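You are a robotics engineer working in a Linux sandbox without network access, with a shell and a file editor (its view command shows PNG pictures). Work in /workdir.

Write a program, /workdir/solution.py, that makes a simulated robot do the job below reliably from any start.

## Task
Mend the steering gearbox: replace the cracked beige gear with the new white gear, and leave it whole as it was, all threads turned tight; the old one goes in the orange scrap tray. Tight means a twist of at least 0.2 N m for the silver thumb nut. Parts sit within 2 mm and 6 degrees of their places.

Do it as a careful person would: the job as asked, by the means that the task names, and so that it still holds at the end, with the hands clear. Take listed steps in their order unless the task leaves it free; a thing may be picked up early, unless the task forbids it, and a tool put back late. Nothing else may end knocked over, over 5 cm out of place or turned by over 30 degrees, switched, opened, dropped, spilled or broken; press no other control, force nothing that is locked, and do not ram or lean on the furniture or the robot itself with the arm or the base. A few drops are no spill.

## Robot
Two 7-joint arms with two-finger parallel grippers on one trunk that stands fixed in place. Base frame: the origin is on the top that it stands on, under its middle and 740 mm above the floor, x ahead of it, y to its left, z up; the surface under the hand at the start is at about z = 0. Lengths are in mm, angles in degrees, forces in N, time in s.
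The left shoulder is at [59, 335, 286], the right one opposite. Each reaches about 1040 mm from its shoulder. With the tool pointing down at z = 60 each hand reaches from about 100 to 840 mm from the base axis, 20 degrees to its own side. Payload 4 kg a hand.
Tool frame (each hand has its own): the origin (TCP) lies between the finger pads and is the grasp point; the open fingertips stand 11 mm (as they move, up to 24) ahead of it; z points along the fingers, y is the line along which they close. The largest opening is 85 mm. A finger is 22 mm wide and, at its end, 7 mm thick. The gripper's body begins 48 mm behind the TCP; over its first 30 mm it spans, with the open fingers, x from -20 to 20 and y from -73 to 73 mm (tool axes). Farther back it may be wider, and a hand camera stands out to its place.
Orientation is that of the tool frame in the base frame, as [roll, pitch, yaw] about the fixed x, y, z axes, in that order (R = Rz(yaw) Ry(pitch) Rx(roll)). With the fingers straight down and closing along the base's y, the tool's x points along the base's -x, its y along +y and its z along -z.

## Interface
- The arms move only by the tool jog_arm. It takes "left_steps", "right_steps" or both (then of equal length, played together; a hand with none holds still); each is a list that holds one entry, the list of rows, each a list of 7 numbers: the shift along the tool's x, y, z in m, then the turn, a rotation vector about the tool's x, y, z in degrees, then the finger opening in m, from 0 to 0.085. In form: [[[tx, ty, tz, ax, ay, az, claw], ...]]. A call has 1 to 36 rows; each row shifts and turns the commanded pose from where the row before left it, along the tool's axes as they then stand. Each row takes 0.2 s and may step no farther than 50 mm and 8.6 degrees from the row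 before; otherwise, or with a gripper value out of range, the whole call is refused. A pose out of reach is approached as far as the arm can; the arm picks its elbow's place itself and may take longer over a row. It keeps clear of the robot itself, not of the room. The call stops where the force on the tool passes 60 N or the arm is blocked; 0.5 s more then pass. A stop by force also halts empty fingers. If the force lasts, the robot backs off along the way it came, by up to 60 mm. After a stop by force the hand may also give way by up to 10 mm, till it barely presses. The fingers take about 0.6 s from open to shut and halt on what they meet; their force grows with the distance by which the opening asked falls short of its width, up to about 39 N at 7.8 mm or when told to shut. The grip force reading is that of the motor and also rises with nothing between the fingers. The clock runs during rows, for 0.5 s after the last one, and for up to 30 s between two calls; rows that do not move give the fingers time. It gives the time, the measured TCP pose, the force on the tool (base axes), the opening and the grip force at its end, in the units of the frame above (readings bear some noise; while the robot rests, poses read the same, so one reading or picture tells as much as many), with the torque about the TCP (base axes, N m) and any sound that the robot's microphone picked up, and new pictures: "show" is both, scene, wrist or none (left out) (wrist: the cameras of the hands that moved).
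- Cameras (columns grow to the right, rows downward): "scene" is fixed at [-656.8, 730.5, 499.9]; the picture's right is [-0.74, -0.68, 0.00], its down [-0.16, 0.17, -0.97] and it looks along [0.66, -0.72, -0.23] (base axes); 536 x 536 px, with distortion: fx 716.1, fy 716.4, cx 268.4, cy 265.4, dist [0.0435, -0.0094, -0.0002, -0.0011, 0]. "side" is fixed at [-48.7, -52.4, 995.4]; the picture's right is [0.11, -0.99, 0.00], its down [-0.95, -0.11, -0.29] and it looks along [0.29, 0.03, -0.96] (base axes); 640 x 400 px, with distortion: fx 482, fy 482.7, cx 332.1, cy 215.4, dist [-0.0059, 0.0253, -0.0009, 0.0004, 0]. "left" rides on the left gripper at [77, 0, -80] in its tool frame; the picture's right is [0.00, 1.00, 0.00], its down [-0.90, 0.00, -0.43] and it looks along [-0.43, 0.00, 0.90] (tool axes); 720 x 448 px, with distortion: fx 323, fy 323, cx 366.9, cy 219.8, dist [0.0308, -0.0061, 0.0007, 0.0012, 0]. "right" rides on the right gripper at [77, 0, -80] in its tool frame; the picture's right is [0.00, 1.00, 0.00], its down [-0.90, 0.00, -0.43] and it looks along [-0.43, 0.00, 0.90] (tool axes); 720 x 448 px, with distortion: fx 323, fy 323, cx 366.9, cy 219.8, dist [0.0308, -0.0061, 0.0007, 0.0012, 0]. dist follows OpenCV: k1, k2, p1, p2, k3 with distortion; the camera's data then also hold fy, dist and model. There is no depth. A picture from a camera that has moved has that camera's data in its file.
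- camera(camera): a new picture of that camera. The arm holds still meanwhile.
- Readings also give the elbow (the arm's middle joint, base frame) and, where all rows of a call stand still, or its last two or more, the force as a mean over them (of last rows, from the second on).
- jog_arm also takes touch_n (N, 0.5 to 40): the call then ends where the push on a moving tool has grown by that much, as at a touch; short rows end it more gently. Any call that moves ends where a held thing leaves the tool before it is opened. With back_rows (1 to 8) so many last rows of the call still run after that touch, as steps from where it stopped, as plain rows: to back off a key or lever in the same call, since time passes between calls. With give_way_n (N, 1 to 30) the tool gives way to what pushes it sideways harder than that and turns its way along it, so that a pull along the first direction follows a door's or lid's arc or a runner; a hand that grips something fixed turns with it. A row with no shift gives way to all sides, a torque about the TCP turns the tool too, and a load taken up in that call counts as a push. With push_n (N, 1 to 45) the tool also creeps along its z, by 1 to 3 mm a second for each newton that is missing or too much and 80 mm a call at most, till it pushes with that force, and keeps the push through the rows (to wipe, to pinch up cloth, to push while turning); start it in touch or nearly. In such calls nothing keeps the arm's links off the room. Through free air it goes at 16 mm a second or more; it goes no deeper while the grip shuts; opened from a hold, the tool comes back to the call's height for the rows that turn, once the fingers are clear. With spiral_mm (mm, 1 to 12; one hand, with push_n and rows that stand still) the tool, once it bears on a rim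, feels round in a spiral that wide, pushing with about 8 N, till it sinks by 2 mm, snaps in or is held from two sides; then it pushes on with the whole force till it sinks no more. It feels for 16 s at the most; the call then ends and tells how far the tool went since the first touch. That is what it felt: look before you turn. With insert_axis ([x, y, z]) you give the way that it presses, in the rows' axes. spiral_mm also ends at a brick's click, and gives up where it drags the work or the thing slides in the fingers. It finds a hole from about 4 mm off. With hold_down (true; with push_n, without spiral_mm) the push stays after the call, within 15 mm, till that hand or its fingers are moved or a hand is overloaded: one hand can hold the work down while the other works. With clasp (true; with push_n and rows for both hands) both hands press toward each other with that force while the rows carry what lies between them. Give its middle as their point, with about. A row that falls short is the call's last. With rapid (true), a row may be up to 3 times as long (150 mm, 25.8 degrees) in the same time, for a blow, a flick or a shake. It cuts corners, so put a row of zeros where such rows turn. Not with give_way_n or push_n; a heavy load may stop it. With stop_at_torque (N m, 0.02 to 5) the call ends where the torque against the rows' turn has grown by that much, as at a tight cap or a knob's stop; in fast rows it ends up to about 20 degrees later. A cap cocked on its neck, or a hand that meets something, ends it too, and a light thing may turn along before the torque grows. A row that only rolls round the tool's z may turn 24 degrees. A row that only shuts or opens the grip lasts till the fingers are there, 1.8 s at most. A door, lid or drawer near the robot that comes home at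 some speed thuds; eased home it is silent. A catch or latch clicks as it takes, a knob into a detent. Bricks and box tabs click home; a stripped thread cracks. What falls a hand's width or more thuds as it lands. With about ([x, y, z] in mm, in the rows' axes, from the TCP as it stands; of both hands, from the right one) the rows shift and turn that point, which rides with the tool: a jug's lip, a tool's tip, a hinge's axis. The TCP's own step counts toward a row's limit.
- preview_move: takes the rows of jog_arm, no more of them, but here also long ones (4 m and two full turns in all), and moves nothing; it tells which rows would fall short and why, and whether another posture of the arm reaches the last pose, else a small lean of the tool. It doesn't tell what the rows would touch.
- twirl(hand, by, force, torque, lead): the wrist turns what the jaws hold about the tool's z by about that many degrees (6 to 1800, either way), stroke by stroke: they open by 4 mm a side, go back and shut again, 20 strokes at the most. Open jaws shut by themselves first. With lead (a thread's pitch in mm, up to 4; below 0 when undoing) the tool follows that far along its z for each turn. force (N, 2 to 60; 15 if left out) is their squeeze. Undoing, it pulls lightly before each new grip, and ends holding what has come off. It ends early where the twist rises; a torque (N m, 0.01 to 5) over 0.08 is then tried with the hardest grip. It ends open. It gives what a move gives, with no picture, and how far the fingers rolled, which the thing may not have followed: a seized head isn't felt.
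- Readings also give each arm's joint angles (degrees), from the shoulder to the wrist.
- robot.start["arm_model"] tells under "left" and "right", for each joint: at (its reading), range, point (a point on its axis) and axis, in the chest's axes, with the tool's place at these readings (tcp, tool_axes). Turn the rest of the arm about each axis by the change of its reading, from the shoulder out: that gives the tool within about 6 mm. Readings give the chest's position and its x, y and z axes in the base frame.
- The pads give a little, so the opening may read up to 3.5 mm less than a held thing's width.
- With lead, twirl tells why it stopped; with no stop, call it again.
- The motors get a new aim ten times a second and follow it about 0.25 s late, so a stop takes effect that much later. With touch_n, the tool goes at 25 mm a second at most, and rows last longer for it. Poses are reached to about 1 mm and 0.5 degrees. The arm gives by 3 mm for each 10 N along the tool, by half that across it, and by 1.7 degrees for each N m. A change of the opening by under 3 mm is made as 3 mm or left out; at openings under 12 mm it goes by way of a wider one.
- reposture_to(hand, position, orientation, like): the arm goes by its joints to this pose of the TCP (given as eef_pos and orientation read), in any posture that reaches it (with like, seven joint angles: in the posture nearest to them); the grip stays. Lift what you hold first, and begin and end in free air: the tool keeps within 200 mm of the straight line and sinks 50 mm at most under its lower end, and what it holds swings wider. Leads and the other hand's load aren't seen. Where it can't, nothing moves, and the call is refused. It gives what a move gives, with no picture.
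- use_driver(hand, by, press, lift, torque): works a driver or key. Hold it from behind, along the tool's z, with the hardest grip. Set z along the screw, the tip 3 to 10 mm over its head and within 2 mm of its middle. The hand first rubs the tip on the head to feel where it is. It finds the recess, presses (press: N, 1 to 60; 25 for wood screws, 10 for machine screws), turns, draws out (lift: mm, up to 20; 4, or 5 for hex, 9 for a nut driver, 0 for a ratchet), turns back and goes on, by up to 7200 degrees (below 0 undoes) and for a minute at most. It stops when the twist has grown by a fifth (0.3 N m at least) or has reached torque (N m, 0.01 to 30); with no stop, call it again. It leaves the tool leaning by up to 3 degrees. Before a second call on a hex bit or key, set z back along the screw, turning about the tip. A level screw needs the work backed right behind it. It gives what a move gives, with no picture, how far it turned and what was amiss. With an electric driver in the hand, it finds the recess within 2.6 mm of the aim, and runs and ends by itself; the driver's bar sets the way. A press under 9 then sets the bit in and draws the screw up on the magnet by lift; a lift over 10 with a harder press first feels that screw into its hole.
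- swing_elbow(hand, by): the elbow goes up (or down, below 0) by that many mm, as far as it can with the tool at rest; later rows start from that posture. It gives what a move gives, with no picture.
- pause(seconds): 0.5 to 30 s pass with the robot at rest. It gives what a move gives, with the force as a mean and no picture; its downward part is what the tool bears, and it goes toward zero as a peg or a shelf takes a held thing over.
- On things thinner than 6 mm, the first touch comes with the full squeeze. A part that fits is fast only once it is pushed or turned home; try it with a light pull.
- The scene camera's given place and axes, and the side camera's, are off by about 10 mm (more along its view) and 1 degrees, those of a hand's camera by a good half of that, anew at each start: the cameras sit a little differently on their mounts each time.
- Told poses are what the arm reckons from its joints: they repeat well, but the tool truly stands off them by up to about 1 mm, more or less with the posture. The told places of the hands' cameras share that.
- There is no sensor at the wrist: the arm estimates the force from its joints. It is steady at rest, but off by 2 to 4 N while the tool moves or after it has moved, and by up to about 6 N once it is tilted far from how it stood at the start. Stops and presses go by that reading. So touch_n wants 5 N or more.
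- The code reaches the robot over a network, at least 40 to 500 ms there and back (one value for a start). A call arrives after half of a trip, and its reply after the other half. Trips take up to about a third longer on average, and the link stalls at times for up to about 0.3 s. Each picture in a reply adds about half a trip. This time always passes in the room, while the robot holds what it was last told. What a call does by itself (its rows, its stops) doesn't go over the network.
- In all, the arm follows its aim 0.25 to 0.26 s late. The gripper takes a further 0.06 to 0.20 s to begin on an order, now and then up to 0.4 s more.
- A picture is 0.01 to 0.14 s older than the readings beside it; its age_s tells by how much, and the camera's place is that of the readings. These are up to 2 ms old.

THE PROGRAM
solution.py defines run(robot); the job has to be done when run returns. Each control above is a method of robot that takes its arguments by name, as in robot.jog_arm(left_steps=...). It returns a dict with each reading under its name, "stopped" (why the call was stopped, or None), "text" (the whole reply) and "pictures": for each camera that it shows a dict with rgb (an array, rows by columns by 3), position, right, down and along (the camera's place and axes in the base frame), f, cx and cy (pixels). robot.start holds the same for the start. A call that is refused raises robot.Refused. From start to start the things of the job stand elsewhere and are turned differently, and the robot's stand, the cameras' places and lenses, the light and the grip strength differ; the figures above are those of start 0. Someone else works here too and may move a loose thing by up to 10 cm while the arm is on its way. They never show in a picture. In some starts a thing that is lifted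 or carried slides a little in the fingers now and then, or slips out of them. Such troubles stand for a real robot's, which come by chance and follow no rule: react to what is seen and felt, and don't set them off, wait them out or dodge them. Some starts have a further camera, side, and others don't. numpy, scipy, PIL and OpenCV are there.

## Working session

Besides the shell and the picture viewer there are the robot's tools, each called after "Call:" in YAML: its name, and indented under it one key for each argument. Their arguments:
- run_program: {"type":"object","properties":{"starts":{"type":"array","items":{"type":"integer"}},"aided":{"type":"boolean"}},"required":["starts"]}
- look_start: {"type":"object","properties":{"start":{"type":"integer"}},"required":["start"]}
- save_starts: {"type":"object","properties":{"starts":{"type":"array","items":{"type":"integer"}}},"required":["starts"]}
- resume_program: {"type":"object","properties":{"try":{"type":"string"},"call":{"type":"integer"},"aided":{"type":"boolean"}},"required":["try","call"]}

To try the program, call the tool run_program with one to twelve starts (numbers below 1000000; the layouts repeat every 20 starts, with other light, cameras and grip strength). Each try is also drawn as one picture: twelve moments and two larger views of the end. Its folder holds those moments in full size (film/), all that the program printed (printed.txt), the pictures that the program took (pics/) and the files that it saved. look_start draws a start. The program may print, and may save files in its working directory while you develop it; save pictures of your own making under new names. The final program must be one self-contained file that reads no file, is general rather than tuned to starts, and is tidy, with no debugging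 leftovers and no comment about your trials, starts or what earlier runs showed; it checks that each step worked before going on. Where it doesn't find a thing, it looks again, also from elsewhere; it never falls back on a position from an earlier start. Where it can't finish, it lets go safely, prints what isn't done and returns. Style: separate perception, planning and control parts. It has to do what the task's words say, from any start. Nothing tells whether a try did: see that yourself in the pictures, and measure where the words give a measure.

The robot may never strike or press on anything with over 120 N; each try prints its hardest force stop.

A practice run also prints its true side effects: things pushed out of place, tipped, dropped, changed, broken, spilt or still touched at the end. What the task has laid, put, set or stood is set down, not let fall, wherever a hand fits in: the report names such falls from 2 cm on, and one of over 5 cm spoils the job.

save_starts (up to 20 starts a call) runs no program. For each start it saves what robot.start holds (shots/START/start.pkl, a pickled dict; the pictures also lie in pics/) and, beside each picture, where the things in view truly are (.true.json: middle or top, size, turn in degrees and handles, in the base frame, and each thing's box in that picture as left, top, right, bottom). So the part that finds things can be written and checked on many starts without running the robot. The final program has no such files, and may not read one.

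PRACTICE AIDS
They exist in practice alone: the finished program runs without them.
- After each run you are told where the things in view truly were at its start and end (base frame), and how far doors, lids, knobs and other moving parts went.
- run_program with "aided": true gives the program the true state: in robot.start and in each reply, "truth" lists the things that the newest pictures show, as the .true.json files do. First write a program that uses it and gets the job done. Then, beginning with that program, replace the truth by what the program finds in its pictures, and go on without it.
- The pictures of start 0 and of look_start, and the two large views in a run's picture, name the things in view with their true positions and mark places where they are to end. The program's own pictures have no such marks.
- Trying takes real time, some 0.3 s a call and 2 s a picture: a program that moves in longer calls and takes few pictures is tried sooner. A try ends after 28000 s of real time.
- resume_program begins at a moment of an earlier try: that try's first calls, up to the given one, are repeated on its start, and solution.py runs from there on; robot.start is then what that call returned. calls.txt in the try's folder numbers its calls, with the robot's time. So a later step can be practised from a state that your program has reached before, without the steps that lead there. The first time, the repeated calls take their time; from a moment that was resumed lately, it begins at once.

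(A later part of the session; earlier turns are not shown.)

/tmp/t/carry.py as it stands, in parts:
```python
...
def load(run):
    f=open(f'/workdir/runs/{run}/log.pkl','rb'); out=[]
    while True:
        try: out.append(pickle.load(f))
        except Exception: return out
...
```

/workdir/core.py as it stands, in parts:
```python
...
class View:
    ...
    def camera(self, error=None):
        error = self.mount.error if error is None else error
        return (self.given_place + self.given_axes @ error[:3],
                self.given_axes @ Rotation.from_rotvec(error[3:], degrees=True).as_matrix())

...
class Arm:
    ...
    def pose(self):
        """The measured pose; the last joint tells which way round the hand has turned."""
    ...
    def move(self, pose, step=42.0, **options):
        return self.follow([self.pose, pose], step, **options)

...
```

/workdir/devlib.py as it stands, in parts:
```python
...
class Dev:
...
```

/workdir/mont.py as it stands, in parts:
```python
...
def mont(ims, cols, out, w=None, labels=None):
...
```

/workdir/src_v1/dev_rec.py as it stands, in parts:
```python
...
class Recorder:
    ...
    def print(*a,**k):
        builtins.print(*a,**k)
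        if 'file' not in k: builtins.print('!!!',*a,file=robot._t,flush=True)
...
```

```bash
cd /workdir && cat /tmp/t/tumble.py; echo -----; cat /tmp/t/t2.py; echo -----; cat /tmp/t/replay.py; echo -----; cat /tmp/t/plan.py; echo ----; cat src/dev_rec.py; cat rec.py; cat mont.py; ls runs runs/010 | head -80
```

```text
import sys,time; sys.path.insert(0,'/workdir')
from core import *
import itertools

def plate_edges(kind, step):
    """Points (u, v) along the rim and the holes of a plate, their outward normals, and which are on holes."""
    points, normals = [], []
    for a, b, radius in kind.outline:
        along = np.subtract(b, a); length = np.hypot(*along)
        for side in (90, -90):
            normal = turned(along / length, side)
            spine = np.linspace(a, b, 1 + int(length / step))[1:-1]
            points += [spine + radius * normal]; normals += [np.tile(normal, (len(spine), 1))]
        for end, sign in ((a, -1), (b, 1)):
            fan = turned(sign * along / length, np.linspace(-90, 90, 1 + int(np.pi * radius / step)))
            points += [end + radius * fan]; normals += [fan]
    points, normals = np.vstack(points), np.vstack(normals)
    outer = outline_distance(kind, points) > -0.1
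    points, normals = [points[outer]], [normals[outer]]
    for middle, (radius,) in kind.marks:
        fan = turned((1, 0), np.arange(0, 360, 360 / np.ceil(2 * np.pi * radius / step)))
        points += [middle + radius * fan]; normals += [-fan]
    return np.vstack(points), np.vstack(normals), np.arange(sum(map(len, points))) >= outer.sum()

class Edges:
    """The edges in a picture: their strength, up to 1, and twice their angle."""
    def __init__(self, view):
        self.view = view
        image = cv2.GaussianBlur(view.rgb, (0, 0), 0.8)
        image = 100 * np.log(image + 25)
        grey = image.mean(-1, keepdims=True)
        self.image = image = 2.5 * (image - grey) + 0.6 * grey
        dx, dy = (cv2.Sobel(image, cv2.CV_32F, *order) / 8 for order in ((1, 0), (0, 1)))
        edges = ((dx + 1j * dy) ** 2).sum(-1)
        strength = np.sqrt(np.abs(edges)) + 1e-3
        edges /= strength * (strength + 4)
        self.field = np.dstack([edges.real, edges.imag]).astype(np.float32)
        self.blurred = {}
    def support(self, points, tangents, blur):
        if blur not in self.blurred:
            self.blurred[blur] = cv2.GaussianBlur(self.field, (0, 0), blur)
        pixels = self.view.project(points)
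        run = self.view.project(points + tangents) - pixels
        field = cv2.remap(self.blurred[blur], pixels.astype(np.float32), None, cv2.INTER_LINEAR)
        x, y = run[..., 0], run[..., 1]
        return (field[..., 0] * (y * y - x * x) - field[..., 1] * 2 * x * y) / (x * x + y * y + 1e-9)
    def segments(self, near, reach):
        """Rays to the two ends of each long straight edge near a point."""
        layers = (self.image.mean(-1) * 1.5 - 300, 128 + 2 * (self.image[..., 1] - self.image.mean(-1)))
        found = [cv2.createLineSegmentDetector().detect(np.clip(layer, 0, 255).astype(np.uint8))[0] for layer in layers]
        ends = np.vstack([lines.reshape(-1, 2, 2) for lines in found if lines is not None])
        size = self.view.pixel_size(near)
        keep = (np.linalg.norm(ends[:, 0] - ends[:, 1], axis=-1) * size > 30) & (np.linalg.norm(ends - self.view.project(near), axis=-1).max(1) * size < reach)
        return np.array([[self.view.point_at(p, 0) - self.view.camera()[0] for p in pair] for pair in ends[keep]]).reshape(-1, 2, 3)

def lines_in_space(edges, near, reach):
    lines = []
    rays = [e.segments(near, reach + 60) for e in edges]
    for (i, a), (j, b) in itertools.combinations(enumerate(rays), 2):
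        eye_a, eye_b = edges[i].view.camera()[0], edges[j].view.camera()[0]
        na, nb = (np.cross(r[:, 0], r[:, 1]) for r in (a, b))
        ends_a = eye_a + a[:, None] * (((eye_b - eye_a) @ nb.T)[None, :, None] / np.einsum("aek,bk->abe", a, nb))[..., None]
        ends_b = eye_b + b[None] * (((eye_a - eye_b) @ na.T)[:, None, None] / np.einsum("bek,ak->abe", b, na))[..., None]
        ends_a, ends_b = ends_a.reshape(-1, 2, 3), ends_b.reshape(-1, 2, 3)
        along = ends_a[:, 1] - ends_a[:, 0]; length = np.linalg.norm(along, axis=-1)
        shares = np.clip(np.einsum("nek,nk->ne", ends_b - ends_a[:, :1], along) / length[:, None] ** 2, 0, 1)
        ok = (np.abs(shares[:, 0] - shares[:, 1]) * length > 25) & (length < 165) & (np.abs(ends_a[..., 2] - 75).max(1) < 80) & (np.linalg.norm(ends_a[..., :2] - near[:2], axis=-1).max(1) < reach)
        lines.append(ends_a[ok])
    return np.vstack(lines)

def plate_scores(edges, kind, feet, axes, step, blur):
    uv, out, holes = plate_edges(kind, step)
    points = feet[:, None] + uv @ np.swapaxes(axes[..., :2], 1, 2)
    normals = out @ np.swapaxes(axes[..., :2], 1, 2)
    up = axes[:, None, :, 2]
    tangents = np.cross(up, normals)
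    total = 0
    for e in edges:
        sight = e.view.camera()[0] - points
        from_above, wall_shows = (sight * up).sum(-1) > 0, ((sight * normals).sum(-1) > 0) & ~holes
        total = total + e.support(points + up * (kind.height * (from_above != wall_shows))[..., None], tangents, blur).mean(-1)
    return total / len(edges)

def locate_plate(views, kind, near, reach, room, verbose=False):
    t0=time.time()
    edges = [Edges(v) for v in views]
    lines = lines_in_space(edges, near, reach)
    along = lines[:, 1] - lines[:, 0]; length = np.linalg.norm(along, axis=-1); along /= length[:, None]
    samples = np.linspace(lines[:, 0], lines[:, 1], 12, axis=1)
    support = np.mean([e.support(samples, along[:, None], 1.0).mean(-1) for e in edges], axis=0)
    support = support * np.minimum(length, 100) ** 0.5 * (room(samples).max(-1) > 2)
    chosen = []
    for i in np.argsort(-support):
        if len(chosen) < 50 and all(np.linalg.norm(np.cross(lines[i] - lines[j, 0], along[j]), axis=-1).max() > 3 for j in chosen):
            chosen.append(i)
    if verbose: print(len(lines),'lines',time.time()-t0)
    (a, b, radius) = kind.outline[0]
    uv = plate_edges(kind, 20)[0]
    corners = np.vstack([np.insert(uv, 2, h, axis=1) for h in (0, kind.height)])
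    def scores(feet, axes, step, blur):
        body = feet[:, None] + corners @ np.swapaxes(axes, 1, 2)
        s = np.zeros(len(feet)); ok = body[..., 2].min(-1) > -4 - 2 * blur
        if ok.any(): s[ok] = plate_scores(edges, kind, feet[ok], axes[ok], step, blur)
        return s
    starts = []
    for i in chosen:
        slack = max(0, (b[0] - a[0] - length[i]) / 2)
        sign, roll, shift, w = grid((1, -1), np.arange(0, 360, 20), np.arange(-slack, slack + 8, 8), (0, kind.height)).T
        u = sign[:, None] * along[i]; side = np.cross(along[i], (0.01, 0.02, 1)); side /= np.linalg.norm(side)
        v = Rotation.from_rotvec(u * roll[:, None], degrees=True).apply(side)
        axes = np.stack([u, v, np.cross(u, v)], -1)
        feet = lines[i].mean(0) - np.einsum("nij,nj->ni", axes, np.column_stack([shift, np.full(len(w), radius), w]))
        s = scores(feet, axes, 10, 2.5)
        starts += [(s[k], feet[k], axes[k]) for k in np.argsort(-s)[:2]]
    if verbose: print('starts',time.time()-t0)
    rng = np.random.default_rng(0)
    for keep, blur, spreads in ((16, 2.5, (4, 3, 3, 2)), (6, 1.3, (2, 2, 1.3, 1.3, 0.8)), (3, 0.6, (0.8, 0.8, 0.5, 0.5, 0.3, 0.3))):
        better = []
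        for _, foot, axes in sorted(starts, key=lambda s: -s[0])[:keep]:
            for spread in spreads:
                steps = rng.normal(0, spread, (150, 6)) * (rng.random((150, 6)) < 0.5); steps[0] = 0
                feet = foot + steps[:, :3] @ axes.T
                tried = axes @ Rotation.from_rotvec(steps[:, 3:] / (30, 70, 70)).as_matrix()
                s = scores(feet, tried, 6, blur); k = s.argmax(); foot, axes = feet[k], tried[k]
            better.append((s[k], foot, axes))
        starts = better
        if verbose: print(blur,[(round(float(s),2),(f+4*x[:,2]).round().astype(int).tolist()) for s,f,x in sorted(starts,key=lambda s:-s[0])[:5]],round(time.time()-t0,1))
    return max(starts, key=lambda s: s[0])

def draw(views,kind,foot,axes,out='/workdir/v/a.png'):
    from mont import mont
    uv=plate_edges(kind,3)[0]; ims=[]
    for v in views:
        im=v.rgb[...,::-1].astype(np.uint8).copy(); c=v.project(foot).astype(int); im=cv2.resize(im,None,fx=2,fy=2)
        for h,col in ((0,(255,0,255)),(kind.height,(0,255,255))):
            for p in v.project(foot+np.insert(uv,2,h,axis=1)@axes.T): cv2.circle(im,(int(2*p[0]+1),int(2*p[1]+1)),1,col,-1)
        im=np.pad(im,((220,220),(220,220),(0,0))); x,y=np.clip(2*c,0,(1440,896)); ims.append(im[y:y+440,x:x+440])
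    mont(ims,min(3,len(ims)),out)
-----
from replay import *
from tumble import *
import pickle,os
def views_after(run,call):
    M,m,r=state(run,call); out=[]
    for s in rec.shots(run):
        if s[0]>call and s[1] in HANDS:
            c=m.cameras[s[1]]; mo=Mount(); mo.error=c.mount.error
            v=View(s[2],mo,np.median(c.offsets,axis=0)); v.n=s[0]; v.truth={t['name']:t for t in s[4]}; out.append(v)
            if len(out)>=12: break
    return out,list(m.gearbox.values())[0].foot,list(m.gearbox.values())[0].yaw
if __name__=='__main__':
    if not os.path.exists('v2.pkl'): pickle.dump(views_after('010_start2',217),open('v2.pkl','wb'))
    V,foot,yaw=pickle.load(open('v2.pkl','rb'))
    for v in V: print(v.n,v.camera()[0].round(),end='; ')
    sol=[Prism(foot,(102,51),0,0,10,yaw),Prism(foot,(96,43),0,0,54,yaw)]
    room=lambda p:np.min([s.distance(p) for s in sol],0)
    for sel in ([0,1,2],[0,1,2,3,4,5],[3,4,5],[1,3,5,7]):
        W=[V[i] for i in sel]
        s,f,ax=locate_plate(W,BRIDGE,np.array([280,230,50.]),230,room,True); print(sel,s,f+4*ax[:,2],bearing(ax[:,0]),np.degrees(np.arccos(abs(ax[2,2]))))
        if len(sel)==6: draw(W,BRIDGE,f,ax)
-----
"""replays a recorded run through the present program as long as its calls agree"""
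import sys; sys.path.insert(0,'/workdir')
import rec, numpy as np
class Done(Exception): pass
class Refused(Exception): pass
class Replay:
    Refused=Refused
    def __init__(s,run,upto=None):
        s.L=rec.load(run); s.start=s.L[0][2]; s.n=0; s.upto=upto or len(s.L)-1
    def note(s,*a): pass
    def __getattr__(s,name):
        def f(**kw):
            if s.n>=s.upto: raise Done
            s.n+=1; nm,k,rep=s.L[s.n]
            assert nm==name,(s.n,nm,name)
            return rep
        return f
def state(run,upto=None,mod=None):
    """the Mechanic of the run's own program, after that many calls"""
    import importlib.util
    spec=importlib.util.spec_from_file_location('sol',f'/workdir/runs/{run}/solution.py'); M=importlib.util.module_from_spec(spec); sys.modules['sol']=M; spec.loader.exec_module(M)
    r=Replay(run,upto); m=M.Mechanic(r)
    try:
        for st in m.steps():
            if not m.persist(*st): break
    except Done: pass
    return M,m,r
-----
"""planning dry run on true layouts"""
import sys,time,glob,json; sys.path.insert(0,'/workdir')
from core import *
import core
from fake import Fake
def dry(n):
    f=Fake(n); T={t['name']:t for t in f.truth}; f.note=lambda *a:None
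    m=Mechanic(f); P=m.planner
    b=T['silver bridge plate']; box=Place(np.array([*b['centre'][:2],0.]),90); m.gearbox={h:box for h in HANDS}
    tr=T.get('orange scrap tray',dict(centre=[box.foot[0],box.foot[1]-275],yaw=90)); m.put(m.tray,Place(np.array([*tr['centre'][:2],0.]),tr['yaw']))
    lf=T['gearbox leaflet']; P.solids['gearbox']=gearbox_solids(box)
    P.solids['unknown']=[Prism(lf['centre'],(215,105-75*z/265),0,0,z+30,lf['yaw']) for z in range(0,265,30)]+[Prism((-250,0),(140,900),0,0,280),Prism((800,0),(180,900),0,0,280),Prism((0,900),(900,250),0,0,280),Prism((0,-900),(900,250),0,0,280)]
    w=T['new white gear']; m.put(m.new,Place(np.array([*w['centre'][:2],0.]),w['yaw']))
    m.rests={h:rest_pose(h,box.foot) for h in HANDS}
    for h in HANDS:
        m.arms[h].move(ready_pose(h)); P.solids[h]=m.arms[h].solids()
    for h in HANDS: m.travel(h,m.rests[h])
    m.rest(); out=[]
    def grab(part,place,g):
        m.travel(g.hand,g.before(HOVER),part.kind.opening); m.held=part; m.hold=Hold.of(g.pose,place,g.pose[4]); m.put(part,None)
    def park(taker=None):
        p=P.parking(m.hand,m.held,m.hold,m.arm.pose,taker)
        if p is None: raise Trouble('no parking '+m.held.name)
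        m.travel(m.hand,backed_off(p,HOVER)); m.put(m.held,m.hold.place_at(p)); m.held=None; out.append(f'>{p[:2].round().astype(int).tolist()}')
    def fetch(part,hands):
        for _ in range(4):
            if not m.held:
                g=m.choose_grasp(part,hands); grab(part,part.place,g)
                if g.hand not in hands or g.pose[4] or g.cost>30: out.append(f'({part.name} {g.hand[0]} lean{g.pose[4]:.0f} sl{g.slant:.0f} c{g.cost:.0f})')
            if m.hand in hands and m.hold.lean==0: return
            park(m.hand if m.hand in hands else hands[0])
        raise Trouble('fetch '+part.name)
    try:
        for h in HANDS:
            c=0
            for turn, z, askance in ((-110, 215, 14), (-55, 260, -14), (0, 215, 14),(55, 260, 14), (110, 215, -14)):
                fo=P.viewpoint(h,box.point(MIDDLE,NUT_TOP),z,m.balls(h),bearing(box.foot-SHOULDER[h])+turn,0.3,askance)
                if fo: m.travel(h,fo[1]); c+=1
            out.append(f'{h[0]}{c}')
        m.look=lambda:True
        for t in (m.new,m.tray): out.append(str(m.look_at(t.place.foot,190+2*t.kind.radius-56))[0])
        for nut in m.nuts:
            sw={h:s for h in HANDS if (s:=m.sweep(nut,h))}
            nut.hand=max(sw,key=lambda h:np.ptp(sw[h])-4*m.switch_cost(h)); out.append(f'N{nut.hand[0]}{np.ptp(sw[nut.hand]):.0f}')
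            grab(nut,nut.seat(box),Grasp(nut.hand,m.over_nut(nut,sw[nut.hand][1]),0,0)); park()
        for part in (m.bridge,m.red,m.blue,m.old):
            hands=[h for h in HANDS if part is not m.old or P.into_tray(h,part.kind,nominal_hold(part.kind,0),m.tray.place,0) is not None]
            part.seat_yaw=0 if part is m.bridge else 180
            g=min(m.seat_grasps(part),key=lambda g:g.cost+m.switch_cost(g.hand)+60*(g.hand not in hands))
            part.hand=g.hand; out.append(f'{part.name[:3]}:{g.hand[0]}c{g.cost:.0f}'); grab(part,part.seat(box),g)
            if part is not m.old: park()
        old=m.old; m.new.hand=old.hand; m.new.seat_yaw=180
        fetch(old,hands); hand=m.hand; out.append(str(m.look_at(m.tray.place.foot,280))[0]); p=P.into_tray(hand,old.kind,m.hold,m.tray.place,m.arm.pose[3]); m.travel(hand,backed_off(p,HOVER)); m.held=None; out.append('tray:'+hand[0])
        for part in (m.new,m.blue,m.red,m.bridge):
            fetch(part,[g.hand for g in m.seat_grasps(part)]); out.append(m.hand[0]); p=P.onto_seat(m.hand,part,m.hold,box,m.arm.pose[3])
            if p is None: raise Trouble('seat '+part.name)
            m.travel(m.hand,backed_off(p,HOVER)); m.held=None
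        for nut in m.nuts[::-1]:
            fetch(nut,[nut.hand]); m.travel(m.hand,backed_off(m.over_nut(nut,m.sweep(nut,nut.hand)[1]),HOVER)); m.held=None
        m.rest()
    except (Trouble,ValueError,TypeError) as e: out.append('FAIL '+str(e))
    return ' '.join(out)
for n in map(int,sys.argv[1:]):
    t=time.time(); print(n,dry(n),f'{time.time()-t:.0f}s',flush=True)
----


# ---- development only: records every call -------------------------------------------
import pickle as _pickle, time as _time, traceback as _traceback
class Recorder:
    def __init__(s, robot):
        s._r=robot; s.Refused=robot.Refused; s.start=robot.start; s._f=open('log.pkl','wb'); s._n=0; s._t=open('trace.txt','w')
        s._save('start',{},robot.start)
    def _save(s,name,kw,rep):
        rep=dict(rep)
        if rep.get('pictures'):
            rep['pictures']={c:{**p,'rgb':cv2.imencode('.png',p['rgb'])[1]} for c,p in rep['pictures'].items()}
        _pickle.dump((name,kw,rep),s._f); s._f.flush()
        if name=='jog_arm':
            h='left' if 'left_steps' in kw else 'right'; l=rep; o=l[h+'_orientation']
            opt={k:v for k,v in kw.items() if not k.endswith('steps')}
            print(f"#{s._n} {l['t']:.0f} {h[0]} n{len(kw[h+'_steps'][0])} {opt or ''} p{l[h+'_eef_pos']} o{[round(o[0]%360-180,1),o[1],o[2]]} F{l[h+'_ft_force']} Tz{l[h+'_wrist_torque'][2]} w{l[h+'_gripper_width']} q{np.round(l[h+'_joint angles']).astype(int).tolist()} {(l['stopped'] or '')[:110]} {l.get('sound') or ''}".replace(', ',','),file=s._t,flush=True)
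        elif name!='pause': print(f"#{s._n} {name} {kw} {rep.get('stopped') or ''}",file=s._t,flush=True)
    def note(s,*a): print('   ',*a,file=s._t,flush=True)
    def __getattr__(s,name):
        def f(**kw):
            rep=getattr(s._r,name)(**kw); s._n+=1; s._save(name,kw,rep); return rep
        return f
_run=run
def run(robot):
    robot=Recorder(robot)
    global print
    import builtins
    def print(*a,**k):
        builtins.print(*a,**k)
        if 'file' not in k: builtins.print('!!!',*a,file=robot._t,flush=True)
    try: _run(robot)
    except Exception: print(_traceback.format_exc()[-900:])
import pickle,cv2,numpy as np
def load(run):
    f=open(f'/workdir/runs/{run}/log.pkl','rb'); out=[]
    while True:
        try: name,kw,rep=pickle.load(f)
        except (EOFError,pickle.UnpicklingError): return out
        for p in (rep.get('pictures') or {}).values(): p['rgb']=cv2.imdecode(p['rgb'],1)
        out.append((name,kw,rep))
def shots(run):
    """(call number, camera, picture, state, truth)"""
    out=[]; st=None
    for n,(name,kw,rep) in enumerate(load(run)):
        if 'left_eef_pos' in rep: st=rep
        for c,p in (rep.get('pictures') or {}).items(): out.append((n,c,p,st,rep.get('truth')))
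    return out
if __name__=='__main__':
    import sys; from mont import mont
    S=[s for s in shots(sys.argv[1]) if s[0]>0]
    if len(sys.argv)>4: S=[s for s in S if s[0] in map(int,sys.argv[4:])]
    mont([s[2]['rgb'][...,::-1].copy() for s in S],int(sys.argv[2]),'/workdir/v/a.png',int(sys.argv[3]),[f'{s[0]} {s[1]}' for s in S])
import sys, cv2, numpy as np
def mont(ims, cols, out, w=None, labels=None):
    ims=[cv2.imread(i) if isinstance(i,str) else i for i in ims]
    if w: ims=[cv2.resize(i,(w,int(i.shape[0]*w/i.shape[1])),interpolation=cv2.INTER_AREA if w<i.shape[1] else cv2.INTER_CUBIC) for i in ims]
    H=max(i.shape[0] for i in ims); W=max(i.shape[1] for i in ims)
    rows=(len(ims)+cols-1)//cols
    M=np.zeros((rows*H,cols*W,3),np.uint8)
    for k,i in enumerate(ims):
        r,c=divmod(k,cols); M[r*H:r*H+i.shape[0],c*W:c*W+i.shape[1]]=i
        if labels: cv2.putText(M,str(labels[k]),(c*W+4,r*H+16),0,0.5,(0,255,255),1)
    cv2.imwrite(out,M)
if __name__=='__main__':
    mont(sys.argv[4:],int(sys.argv[2]),sys.argv[1],int(sys.argv[3]) or None,[a.split('/')[-1] for a in sys.argv[4:]])
runs:
002_start0
003_start0
004_start0
005_start0
006_start0
007_start11
007_start18
007_start3
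007_start9
008_start0
008_start1
008_start18
008_start3
009_start0
010_start10
010_start11
010_start13
010_start2
010_start21
010_start3
010_start4
010_start5
010_start6
010_start7
010_start8
010_start9ls: cannot access 'runs/010': No such file or directory
```

```bash
cd /workdir/runs && for r in 010_start2 010_start9 008_start1; do echo == $r; ls $r | tr '\n' ' '; echo; n=$(grep -n "left the tool" $r/trace.txt | head -1 | cut -d: -f1); sed -n "$((n-9)),$((n+2))p" $r/trace.txt | cut -c1-230; done
```

```text
== 010_start2
calls.txt film film.png log.pkl pics printed.txt solution.py trace.txt 
#209 573 l n3 {'touch_n': 7.0} p[300.7,199.7,116.7] o[-0.3,0.1,-89.8] F[1.2,-1.1,1.1] Tz0.2 w43.9 q[-111,-23,-122,132,-31,40,101]  
#210 574 l n1  p[300.6,199.8,116.6] o[-0.3,0.1,-90.3] F[0.8,-1.0,0.9] Tz0.23 w43.9 q[-111,-23,-122,132,-31,40,102]  
#211 575 l n1  p[299.3,200.1,116.4] o[0.1,0.0,-90.3] F[1.5,-1.1,0.0] Tz0.31 w43.9 q[-110,-23,-122,132,-31,39,102]  
#212 576 l n1  p[300.4,199.5,117.5] o[0.2,0.0,-89.8] F[0.8,-1.3,-0.3] Tz0.22 w43.9 q[-110,-23,-122,132,-31,40,101]  
#213 577 l n1  p[300.3,199.7,117.4] o[0.1,0.0,-89.8] F[1.2,-0.9,-0.2] Tz0.11 w28.1 q[-110,-23,-122,132,-31,40,101]  
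#214 580 l n7  p[300.1,199.8,157.6] o[0.2,0.0,-89.8] F[0.3,-0.2,-3.8] Tz-0.07 w28.1 q[-103,-17,-116,128,-21,46,91]  
#215 581 l n1  p[300.1,199.0,191.6] o[-0.2,-0.1,-89.9] F[0.8,-0.5,-2.4] Tz-0.11 w28.1 q[-96,-13,-111,124,-15,52,84]  
#216 camera {'camera': 'left'} 
    in hand bridge 0.48 [-0.47  0.21] 0.15 Hold(offset=array([ 14.99554266,   0.        , -25.4       ]), yaw=np.float64(179.7959813667441), lean=np.float64(0.0))
#217 584 l n17  p[261.3,248.8,191.5] o[-0.1,-0.2,-51.3] F[1.7,-1.5,-0.3] Tz0.19 w0.0 q[-60,-7,-72,132,-9,50,44] stopped in row 6 (left hand): the held thing left the tool; the commanded pose is now the measured one 
!!! Trying to take off the bridge: the left hand stopped in row 6 (left hand): the held thing left the tool; the commanded pose is now the measured one
#218 586 l n1  p[261.4,248.8,191.5] o[-0.1,-0.1,-51.4] F[1.7,-1.1,-0.4] Tz0.2 w30.0 q[-60,-7,-73,132,-9,50,44]  
== 010_start9
calls.txt film film.png log.pkl pics printed.txt solution.py trace.txt 
         0.        ]), slant=0.0, cost=np.float64(4.954403380819213)) [0.1 0.1 0.  0.1 0. ] Place(foot=array([339.86204252, 520.10466632,   0.        ]), yaw=np.float64(210.35000000000002))
#388 762 l n2  p[327.2,512.6,35.6] o[0.1,-0.2,30.4] F[0.0,0.5,-1.2] Tz-0.09 w43.6 q[-5,37,41,131,-52,30,57]  
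#389 763 l n3 {'touch_n': 7.0} p[326.8,512.3,25.2] o[0.1,-0.3,30.4] F[0.2,0.9,-1.2] Tz-0.07 w43.6 q[-6,38,40,131,-56,29,60]  
#390 764 l n1  p[327.1,512.3,25.2] o[-0.1,0.1,30.3] F[0.2,0.7,-0.7] Tz-0.12 w43.6 q[-6,39,40,131,-55,29,60]  
#391 765 l n1  p[326.9,512.3,25.1] o[-0.2,0.1,30.4] F[0.0,0.4,-0.9] Tz-0.14 w27.9 q[-6,39,40,131,-55,29,60]  
#392 767 l n7  p[327.5,512.5,65.2] o[-0.1,0.1,30.3] F[-0.7,0.2,-3.5] Tz-0.21 w27.9 q[0,34,48,129,-45,36,51]  
#393 768 l n1  p[327.1,511.8,99.8] o[0.2,0.0,30.4] F[1.1,0.4,-2.6] Tz-0.14 w27.9 q[6,29,54,128,-37,40,44]  
#394 camera {'camera': 'left'} 
    in hand bridge 0.51 [0.12 0.13] -0.15 Hold(offset=array([ 15.12936458,   0.        , -25.1       ]), yaw=np.float64(179.9496509329091), lean=np.float64(0.0))
#395 776 l n35  p[238.3,-0.6,191.6] o[0.1,0.1,-89.9] F[-1.6,-0.9,-2.1] Tz-0.22 w0.0 q[62,17,1,110,0,54,29] stopped in row 34 (left hand): the held thing left the tool; the commanded pose is now the measured one 
!!! Trying to fit the bridge: the left hand stopped in row 34 (left hand): the held thing left the tool; the commanded pose is now the measured one
#396 777 l n1  p[238.1,-0.3,191.5] o[0.1,0.1,-89.9] F[-2.0,-0.4,-1.8] Tz-0.19 w30.0 q[62,17,1,110,0,54,29]  
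== 008_start1
calls.txt film film.png log.pkl pics printed.txt solution.py trace.txt 
#450 999 l n1  p[289.0,549.0,35.5] o[-0.1,0.0,45.2] F[-2.0,0.8,-0.6] Tz0.0 w44.4 q[-91,68,-81,129,78,69,-79]  
#451 1001 l n3 {'touch_n': 7.0} p[288.5,549.2,24.7] o[-0.1,0.1,45.1] F[-1.7,0.3,-0.6] Tz0.19 w44.4 q[-90,69,-79,129,80,69,-80]  
#452 1002 l n1  p[288.5,549.4,25.0] o[0.4,0.1,44.6] F[-1.6,0.0,-1.0] Tz0.1 w44.4 q[-90,69,-79,129,80,69,-80]  
#453 1004 l n1  p[288.8,549.2,25.0] o[0.3,0.0,44.6] F[-1.8,0.4,-0.6] Tz0.12 w28.1 q[-90,69,-79,129,80,69,-80]  
#454 1006 l n7  p[288.6,549.2,64.6] o[-0.2,0.0,44.6] F[-1.1,0.5,-2.1] Tz-0.03 w28.1 q[-92,65,-85,128,72,71,-76]  
#455 1007 l n1  p[288.5,549.1,99.7] o[-0.1,-0.1,45.1] F[-0.4,0.5,-3.0] Tz0.04 w28.1 q[-94,61,-90,126,66,73,-73]  
#456 camera {'camera': 'left'} 
    in hand bridge 0.47 [-0.58 -0.18] 0.3 Hold(offset=array([ 14.77430045,   0.        , -25.        ]), yaw=np.float64(180.3), lean=np.float64(0.0))
#457 1010 l n2  p[288.6,548.6,145.2] o[0.4,-0.2,45.1] F[-0.6,0.0,-2.9] Tz-0.05 w28.1 q[-96,57,-96,122,59,78,-70]  
#458 1012 l n20  p[289.7,506.0,152.6] o[0.0,-0.3,23.8] F[-0.7,0.3,-2.4] Tz0.08 w0.0 q[-92,58,-101,126,58,80,-58] stopped in row 4 (left hand): the held thing left the tool; the commanded pose is now the measured one 
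!!! Trying to fit the bridge: the left hand did not get there: stopped in row 4 (left hand): the held thing left the tool; the commanded pose is now the measured one
#459 1014 l n1  p[289.7,505.5,152.6] o[-0.1,-0.2,23.9] F[-0.7,0.1,-2.5] Tz0.04 w10.0 q[-92,58,-101,126,58,80,-58]  
```

```bash
cd /workdir && cat shots/9/*side*.true.json 2>/dev/null | head -c 2500; ls shots/9 shots/9/pics; cat fake.py
```

```text
shots/9:
pics
start.pkl

shots/9/pics:
000_left.json
000_left.png
000_left.true.json
000_right.json
000_right.png
000_right.true.json
000_scene.json
000_scene.png
000_scene.true.json
000_side.json
000_side.png
000_side.true.json
"""kinematic stand-in for planning tests"""
import numpy as np, pickle, glob, json
from scipy.spatial.transform import Rotation as Rot
class Refused(Exception): pass
class Fake:
    Refused=Refused
    def __init__(s,n):
        d=pickle.load(open(f'/workdir/shots/{n}/start.pkl','rb')); th={}
        for f in glob.glob(f'/workdir/shots/{n}/pics/*.true.json'):
            for t in json.load(open(f))['things']: th[t['name']]=t
        s.truth=list(th.values()); d['truth']=s.truth; s.start=d; s.s={k:v for k,v in d.items() if k!='pictures'}
    def camera(s,camera): return {'pictures':{camera:s.start['pictures'][camera]},'truth':s.truth}
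    def jog_arm(s,**k):
        h='left' if 'left_steps' in k else 'right'; side=1 if h=='left' else -1; st=s.s=dict(s.s)
        p=np.array(st[h+'_eef_pos'],float); R=Rot.from_euler('xyz',st[h+'_orientation'],degrees=True); q=list(st[h+'_joint angles'])
        sh=np.array([60,330*side,286.])
        def rel():
            M=R.as_matrix(); w=p-310*M[:,2]-sh; return np.degrees(np.arctan2(M[0,1],-M[1,1])-np.arctan2(w[1],w[0])),w
        assert len(k[h+'_steps'][0])<=36
        for r in k[h+'_steps'][0]:
            assert np.linalg.norm(r[:3])<=0.05 and (np.linalg.norm(r[3:6])<=8.6 or (r[3]==r[4]==0 and abs(r[5])<=24.0001)),r
            r0=rel()[0]; p=p+R.apply(r[:3])*1000; R=R*Rot.from_rotvec(r[3:6],degrees=True); st['t']+=0.2
            r1=rel()[0]; r0u=-side*q[6]; r0u=r0u+(r0-r0u+180)%360-180; q[6]=-side*(r0u+(r1-r0+180)%360-180); st[h+'_gripper_width']=r[6]*1000
        w=rel()[1]; d=np.linalg.norm(w); az=np.arctan2(w[1],w[0]); el=np.arcsin(w[2]/d)+np.arccos(np.clip((421**2+d*d-314**2)/(2*421*d),-1,1))
        q[0]=-side*np.degrees(az); st[h+'_elbow']=(sh+421*np.array([np.cos(el)*np.cos(az),np.cos(el)*np.sin(az),np.sin(el)])).tolist()
        st['t']+=0.7; st[h+'_eef_pos']=p.round(1).tolist(); st[h+'_orientation']=R.as_euler('xyz',degrees=True).round(1).tolist(); st[h+'_joint angles']=q
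        return st
```

```bash
cd /workdir/runs && grep -n -B2 -A4 "in hand bridge" 010_start4/trace.txt | cut -c1-200 | head -30; cat ../mk.sh; sed -n 1,60p ../devlib.py
```

```text
242-#235 570 r n1  p[299.2,-299.6,192.0] o[0.0,0.3,-90.0] F[0.6,0.1,-0.4] Tz-0.1 w27.9 q[-13,1,-19,130,0,49,-97]  
243-#236 camera {'camera': 'right'} 
244:    in hand bridge 0.47 [0.1  0.33] 0.15 Hold(offset=array([ 14.95437614,   0.        , -24.4       ]), yaw=np.float64(180.03992956677808), lean=np.float64(0.0))
245-#237 574 r n15  p[155.0,-646.5,100.6] o[0.2,-0.4,-75.1] F[-0.2,0.8,0.5] Tz0.02 w27.9 q[-65,22,10,126,-8,32,7]  
246-#238 576 r n4  p[155.5,-645.3,36.5] o[0.1,-0.2,-75.0] F[0.8,1.0,0.7] Tz0.03 w27.9 q[-68,32,7,129,-11,20,10]  
247-#239 578 r n6 {'touch_n': 7.0} p[156.1,-645.9,24.3] o[0.0,0.0,-75.1] F[0.8,1.9,1.7] Tz0.08 w27.9 q[-69,34,6,129,-12,18,10] stopped in row 6 (right hand): the force on the tool changed by as much a
248-#240 579 r n1  p[156.1,-646.1,24.3] o[0.0,0.0,-75.1] F[1.0,1.9,1.7] Tz0.05 w44.0 q[-69,34,6,129,-12,18,10]  
--
439-#405 833 r n1  p[156.2,-645.2,99.7] o[-0.3,0.0,-75.3] F[0.3,0.4,0.8] Tz-0.06 w27.9 q[-55,23,24,126,-16,34,15]  
440-#406 camera {'camera': 'right'} 
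441:    in hand bridge 0.49 [-0.54 -0.36] 0.45 Hold(offset=array([ 15.13832851,   0.        , -24.8       ]), yaw=np.float64(180.0498254669862), lean=np.float64(0.0))
442-#407 837 r n14  p[298.2,-299.4,192.9] o[0.1,0.1,-89.7] F[1.4,0.6,0.8] Tz-0.15 w27.9 q[5,0,-2,130,0,50,-96]  
443-#408 camera {'camera': 'right'} 
444:    in hand bridge 0.46 [-0.63  0.81] 0.6 Hold(offset=array([ 15.13832851,   0.        , -24.8       ]), yaw=np.float64(180.0498254669862), lean=np.float64(0.0))
445-#409 839 r n2  p[299.2,-299.7,142.1] o[0.2,0.0,-90.2] F[0.8,1.2,0.1] Tz0.07 w27.9 q[5,7,-2,136,1,37,-98]  
446-#410 840 r n1  p[299.5,-299.7,142.6] o[0.2,0.0,-90.2] F[0.8,1.0,-0.2] Tz0.06 w27.9 q[5,7,-2,136,1,37,-98]  
447-#411 840 r n1  p[300.1,-299.5,141.9] o[-0.3,0.1,-90.2] F[0.3,1.0,-0.1] Tz0.03 w27.9 q[5,8,-2,136,0,37,-97]  
448-#412 843 r n8 {'touch_n': 7.0} p[300.5,-299.7,116.4] o[0.1,0.0,-90.2] F[0.0,1.1,3.6] Tz-0.03 w27.9 q[5,12,-2,138,1,30,-98] stopped in row 8 (right hand): the force on the tool changed by as much a
#!/bin/bash
cat devlib.py $1 > solution.py
import numpy as np, cv2, pickle, os, time
from scipy.spatial.transform import Rotation as Rot
def down(yaw):
    """tool pointing down; yaw = azimuth of the tool's x (camera side)"""
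    c,s=np.cos(np.radians(yaw)),np.sin(np.radians(yaw))
    return np.array([[c,s,0],[s,-c,0],[0,0,-1.]])
def tip(w): return 10.8+np.sqrt(57.15**2-(37.6-(85-w)/2)**2)-43.04
class Dev:
    def __init__(s,robot,h='left'):
        s.r=robot; s.h=h; s.last=robot.start; s.claw=min(85,robot.start[h+'_gripper_width']); s.pics=[]; s.sync()
        if robot.start[h+'_grip_force']>10: s.claw=0
    def pose(s):
        h=s.h
        return np.array(s.last[h+'_eef_pos'],float), Rot.from_euler('xyz',s.last[h+'_orientation'],degrees=True).as_matrix()
    def sync(s): s.cmd=s.pose()
    def yaw(s): R=s.cmd[1]; return np.degrees(np.arctan2(R[1,0],R[0,0]))
    def rows(s,p1,R1=None,step=40,astep=8):
        p0,R0=s.cmd
        if R1 is None: R1=R0
        p1=np.array(p1,float)
        rv=Rot.from_matrix(R0.T@R1).as_rotvec()
        n=max(1,int(np.ceil(max(np.linalg.norm(p1-p0)/step,np.degrees(np.linalg.norm(rv))/astep))))
        out=[];R=R0
        for i in range(n):
            out.append([*(R.T@(p1-p0)/n/1000),*np.degrees(rv/n),s.claw/1000]); R=R@Rot.from_rotvec(rv/n).as_matrix()
        return out
    def jog(s,rows,**k):
        rows=[[float(x) for x in r] for r in rows]
        for i in range(0,len(rows),36):
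            s.last=s.r.jog_arm(**{s.h+'_steps':[rows[i:i+36]]},**k)
            p,R=s.cmd
            for r in rows[i:i+36]:
                p=p+R@np.array(r[:3])*1000; R=R@Rot.from_rotvec(r[3:6],degrees=True).as_matrix()
            s.cmd=p,R
            if s.last['stopped'] or 'push_n' in k or 'give_way_n' in k or np.linalg.norm(s.pose()[0]-p)>6: s.sync()
            if s.last['stopped']: break
        return s.last
    def move(s,p,yaw=None,claw=None,step=40,astep=8,still=0,**k):
        if claw is not None: s.claw=claw
        R=None if yaw is None else (down(yaw) if np.isscalar(yaw) else yaw)
        s.jog(s.rows(p,R,step,astep)+[[0,0,0,0,0,0,s.claw/1000]]*still,**k); s.say('move %s'%np.round(p,1)); return s.last
    def rel(s,d,**k): return s.move(s.cmd[0]+d,**k)
    def roll(s,a,dz=0,astep=20,still=0,**k):
        n=int(np.ceil(abs(a)/astep))
        s.jog([[0,0,dz/n/1000,0,0,a/n,s.claw/1000]]*n+[[0,0,0,0,0,0,s.claw/1000]]*still,**k); s.say('roll %s'%a)
    def grip(s,w,n=1,**k):
        s.claw=w; s.jog([[0,0,0,0,0,0,w/1000]]*n,**k); s.say('grip %s'%w)
    def F(s): return np.array(s.last[s.h+'_ft_force'])
    def say(s,tag):
        l=s.last;h=s.h
        o=l[h+'_orientation']; o=[round((o[0])%360-180,1),o[1],o[2]]
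        print(f"{l['t']:.0f} {tag} -> p{l[h+'_eef_pos']} o{o} F{l[h+'_ft_force']} Tz{l[h+'_wrist_torque'][2]} w{l[h+'_gripper_width']} g{l[h+'_grip_force']} q{np.round(l[h+'_joint angles']).astype(int).tolist()} {l['stopped'] or ''} {l.get('sound') or ''}".replace(', ',','))
    def shot(s,tag='',cam=None):
        cam=cam or s.h
        r=s.r.camera(camera=cam); pic=r['pictures'][cam]
        s.pics.append(dict(tag=tag,cam=cam,pic=pic,state={k:v for k,v in s.last.items() if k not in('pictures','text')},truth=r.get('truth')))
        pickle.dump(s.pics,open('pics.pkl','wb'))
        return r
    def truth(s,key,shot=True):
        tr=(s.shot(key) if shot else s.last).get('truth') or []
```

```bash
cd /workdir && cat > e7.py <<'EOF'
def run(robot):
    d=Dev(robot,'right'); d.claw=0
    def tr(tag):
        r=robot.camera(camera='right'); p=d.pose()[0]
        for t in r.get('truth') or []:
            if 'bridge' in t['name']: print(tag,d.last['t'],'w',d.last['right_gripper_width'],'rel',np.round(np.array(t['centre'])-p,1).tolist(),t.get('yaw'),t.get('tilt'))
    d.say=lambda tag:None
    d.move([200,-600,192],-90); tr('first')
    for i in range(12):
        for p,yaw in (([290,-500,192],-10),([150,-660,150],-150),([200,-600,192],-90)):
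            d.move(p,yaw,step=42,astep=7.5)
            if d.last['stopped']: print(i,d.last['t'],d.last['stopped']); return
        if i%2: tr(i)
EOF
./mk.sh e7.py
```

```text
(no output)
```

Call:
resume_program:
  try: "010_start4"
  call: 235
  aided: true

```text
start 4: the program ran to its end; ended at 694 s after 44 calls; force stops 0; side effects: sg bridge is still touched; picture: runs/011_start4/film.png
truly, at the start (base frame, mm): new white gear middle [185.0, -172.0, 10.0], turned -178.0 degrees; blue middle gear middle [300.0, -317.0, 76.0], turned -90.0 degrees; red output gear middle [300.0, -354.0, 93.0], turned -90.0 degrees; silver bridge plate middle [300.0, -315.0, 96.0], turned -90.0 degrees; silver thumb nut middle [268.0, -238.0, 108.0], turned -90.0 degrees; silver thumb nut middle [332.0, -238.0, 108.0], turned -90.0 degrees; silver thumb nut middle [300.0, -394.0, 108.0], turned -90.0 degrees; cracked beige gear middle [300.0, -279.0, 66.0], turned -90.0 degrees; scrap top [300.0, -590.0, 4.0], turned -90.0 degrees; gearbox leaflet middle [516.0, -208.0, 133.0], turned -84.0 degrees; orange scrap tray middle [300.0, -590.0, 15.0], turned -90.0 degrees; motor pinion middle [300.0, -242.0, 61.0], turned to 0.0 degrees (shut 0.0, open 360.0)
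truly, at the end (base frame, mm): new white gear middle [185.0, -172.0, 10.0], turned -178.0 degrees; blue middle gear middle [300.0, -317.0, 76.0], turned -90.0 degrees; red output gear middle [300.0, -354.0, 93.0], turned -90.0 degrees; silver bridge plate middle [200.0, -615.0, 173.0], turned -90.0 degrees; silver thumb nut middle [439.0, -539.0, 8.0], turned -23.0 degrees; silver thumb nut middle [161.0, -100.0, 8.0], turned -17.0 degrees; silver thumb nut middle [439.0, -620.0, 8.0], turned -14.0 degrees; cracked beige gear middle [300.0, -279.0, 66.0], turned -90.0 degrees; scrap top [300.0, -590.0, 4.0], turned -90.0 degrees; orange scrap tray middle [300.0, -590.0, 15.0], turned -90.0 degrees
truly, parts that move: motor pinion turns from 0 (shut) to 360 (open) degrees: 0 at the start, 0 to 0 on the way, 0 at the end
first 573.0 w 27.9 rel [0.1, -15.4, -19.9] -90.0 1
1 593.7 w 27.9 rel [-0.6, -15.2, -20.4] -90.0 1
3 613.8 w 27.9 rel [0.0, -15.2, -20.4] -90.0 1
5 633.8 w 27.9 rel [-0.7, -15.2, -20.9] -91.0 1
7 654.1 w 27.9 rel [0.0, -14.7, -20.4] -90.0 1
9 674.0 w 27.9 rel [-0.8, -15.4, -20.6] -90.0 0
11 694.0 w 27.9 rel [-0.9, -14.5, -21.3] -90.0 0
```

```bash
cd /tmp/t && cat > t3.py <<'EOF'
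from t2 import *
from mont import mont
V,foot,yaw=pickle.load(open('v2.pkl','rb'))
mont([v.rgb[...,::-1].astype(np.uint8).copy() for v in V[:6]],2,'/workdir/v/a.png',720,[str(v.camera()[0].round()) for v in V[:6]])
EOF
python3 t3.py
```

```text
(no output)
```

View /workdir/v/a.png

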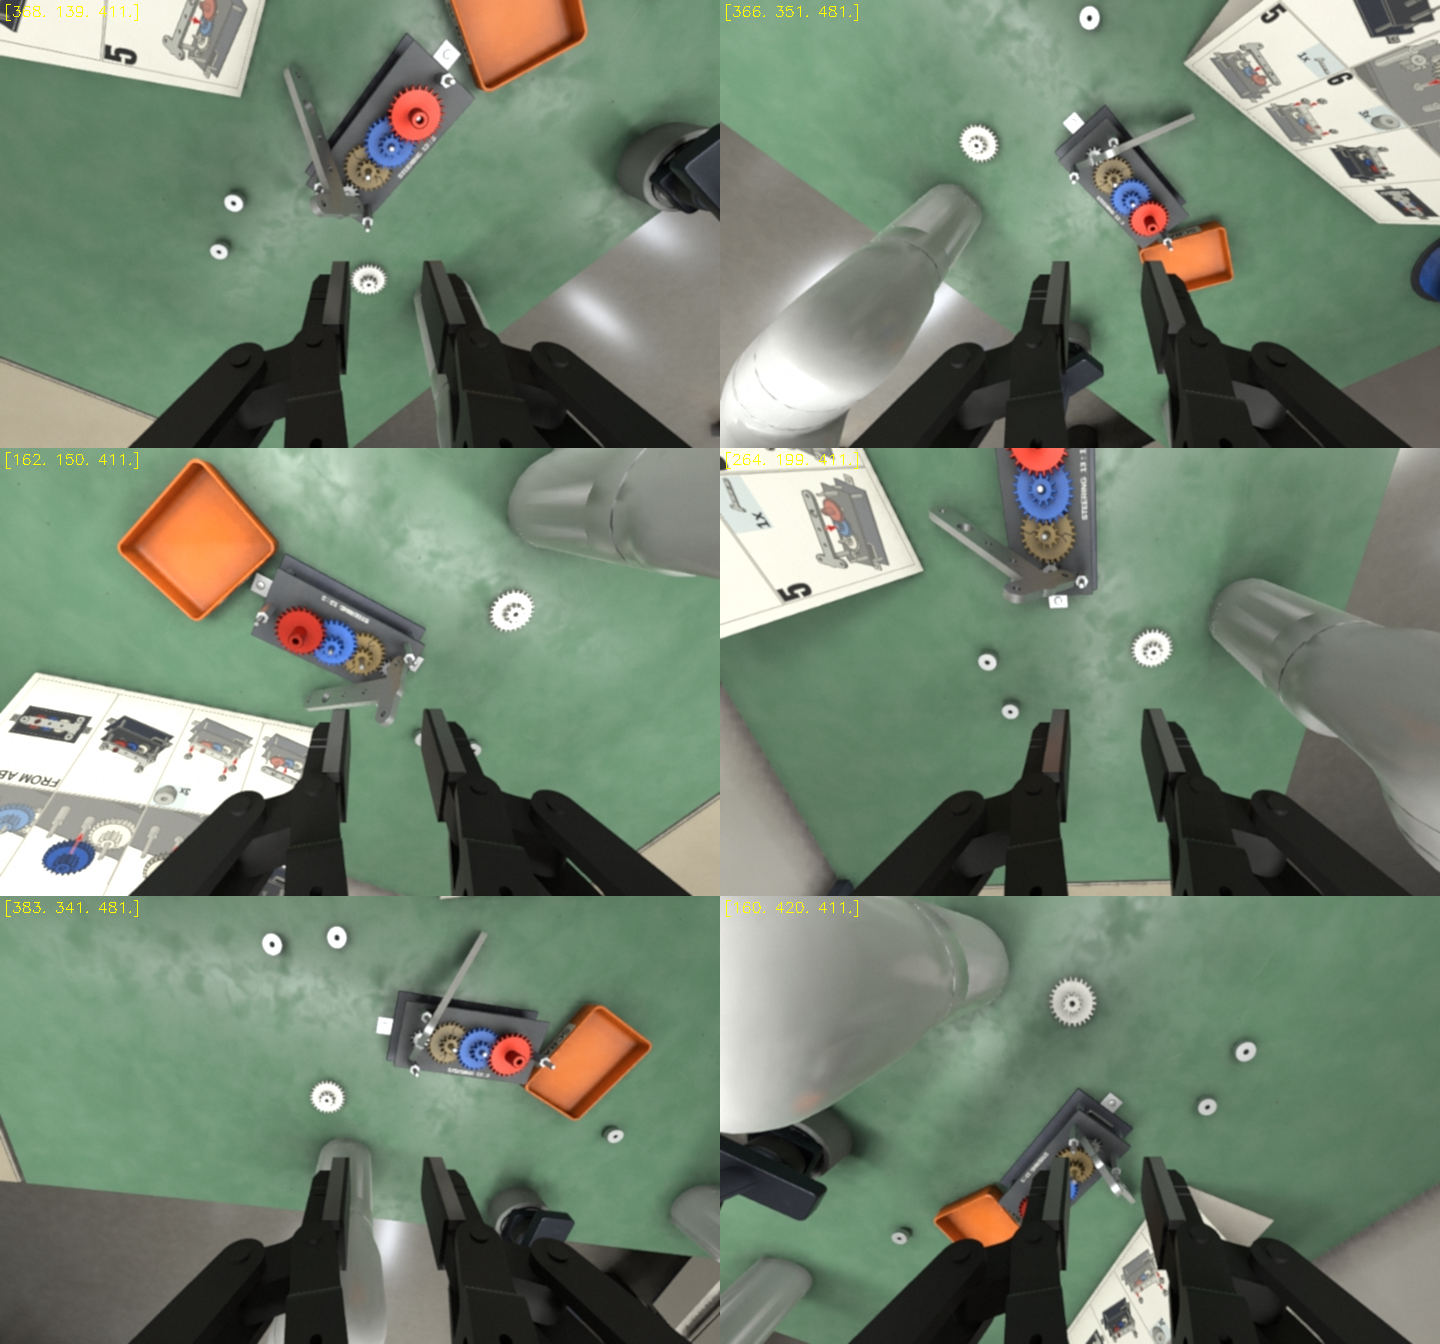

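```bash
cd /workdir/runs && grep -n -E "pick|!!!|in hand" 010_start8/trace.txt | cut -c1-260 | tail -32; cat 010_start8/printed.txt | tail
```

```text
172:    in hand nut 1 0.36 [ 0.3  -0.17] 0.0 Hold(offset=array([  0. ,   0. , -27.5]), yaw=np.float64(25.299999999999997), lean=np.float64(0.20000000000000004))
255:    in hand nut 2 0.42 [ 0.33 -0.14] 0.0 Hold(offset=array([  0. ,   0. , -27.5]), yaw=np.float64(24.10000000000001), lean=np.float64(0.30000091382488603))
311:    in hand nut 3 0.75 [ 0.08 -0.03] 0.0 Hold(offset=array([  0. ,   0. , -27.5]), yaw=np.float64(-15.600000000000001), lean=np.float64(-6.82137473731468e-18))
329:    in hand bridge 0.67 [ 0.   -0.35] 0.0 Hold(offset=array([-15.68322462,   0.        , -24.9       ]), yaw=np.float64(0.08925503230879883), lean=np.float64(0.0))
348:    in hand red gear 0.45 [-0.62  0.03] 0.0 Hold(offset=array([  0.1362227,   0.       , -41.1      ]), yaw=np.float64(10.055709476941587), lean=np.float64(0.0))
369:    in hand blue gear 0.6 [ 0.39 -0.01] 0.0 Hold(offset=array([ -0.34781583,   0.        , -33.1       ]), yaw=np.float64(-171.78001852748258), lean=np.float64(0.0))
391:    in hand cracked gear 0.62 [-0.11 -0.01] 0.0 Hold(offset=array([ -0.31075196,   0.        , -34.1       ]), yaw=np.float64(-171.69005324900309), lean=np.float64(0.0))
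392:!!! Trying to put the cracked gear in the tray: there is no room for the cracked gear
404:    pick cracked gear Grasp(hand='right', pose=array([ 320.9880574 , -420.14330634,   33.5       ,  -29.79597496,
417:    in hand cracked gear 0.69 [-0.44 -0.14] 0.0 Hold(offset=array([ -0.47003034,   0.        , -33.7       ]), yaw=np.float64(188.19864123485337), lean=np.float64(0.0))
418:!!! Trying to put the cracked gear in the tray: there is no room for the cracked gear
430:    pick cracked gear Grasp(hand='right', pose=array([ 319.1855335 , -420.02052364,   33.5       ,  -29.88301601,
439:    in hand cracked gear 0.66 [ 0.45 -0.22] 0.0 Hold(offset=array([ -0.2799517,   0.       , -33.3      ]), yaw=np.float64(188.2028478521142), lean=np.float64(0.0))
440:!!! Trying to put the cracked gear in the tray: there is no room for the cracked gear
452:    pick cracked gear Grasp(hand='right', pose=array([ 320.46780849, -419.31357885,   33.5       ,  -30.11839461,
462:    in hand cracked gear 0.7 [0.15 0.01] 0.0 Hold(offset=array([ -0.19608599,   0.        , -33.5       ]), yaw=np.float64(188.264502425879), lean=np.float64(0.0))
463:!!! Trying to put the cracked gear in the tray: there is no room for the cracked gear
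475:    pick cracked gear Grasp(hand='right', pose=array([ 320.7583603 , -420.32232275,   33.5       ,  -29.71137776,
484:    in hand cracked gear 0.68 [0.43 0.  ] 0.0 Hold(offset=array([ -0.08305294,   0.        , -33.6       ]), yaw=np.float64(188.21079387756077), lean=np.float64(0.0))
485:!!! Trying to put the cracked gear in the tray: there is no room for the cracked gear
495:!!! Not done: put the cracked gear in the tray; fit the new gear; fit the blue gear; fit the red gear; fit the bridge; screw nut 3 tight; screw nut 2 tight; screw nut 1 tight
Trying to put the cracked gear in the tray: there is no room for the cracked gear
Trying to put the cracked gear in the tray: there is no room for the cracked gear
Trying to put the cracked gear in the tray: there is no room for the cracked gear
Trying to put the cracked gear in the tray: there is no room for the cracked gear
Trying to put the cracked gear in the tray: there is no room for the cracked gear
Not done: put the cracked gear in the tray; fit the new gear; fit the blue gear; fit the red gear; fit the bridge; screw nut 3 tight; screw nut 2 tight; screw nut 1 tight
```

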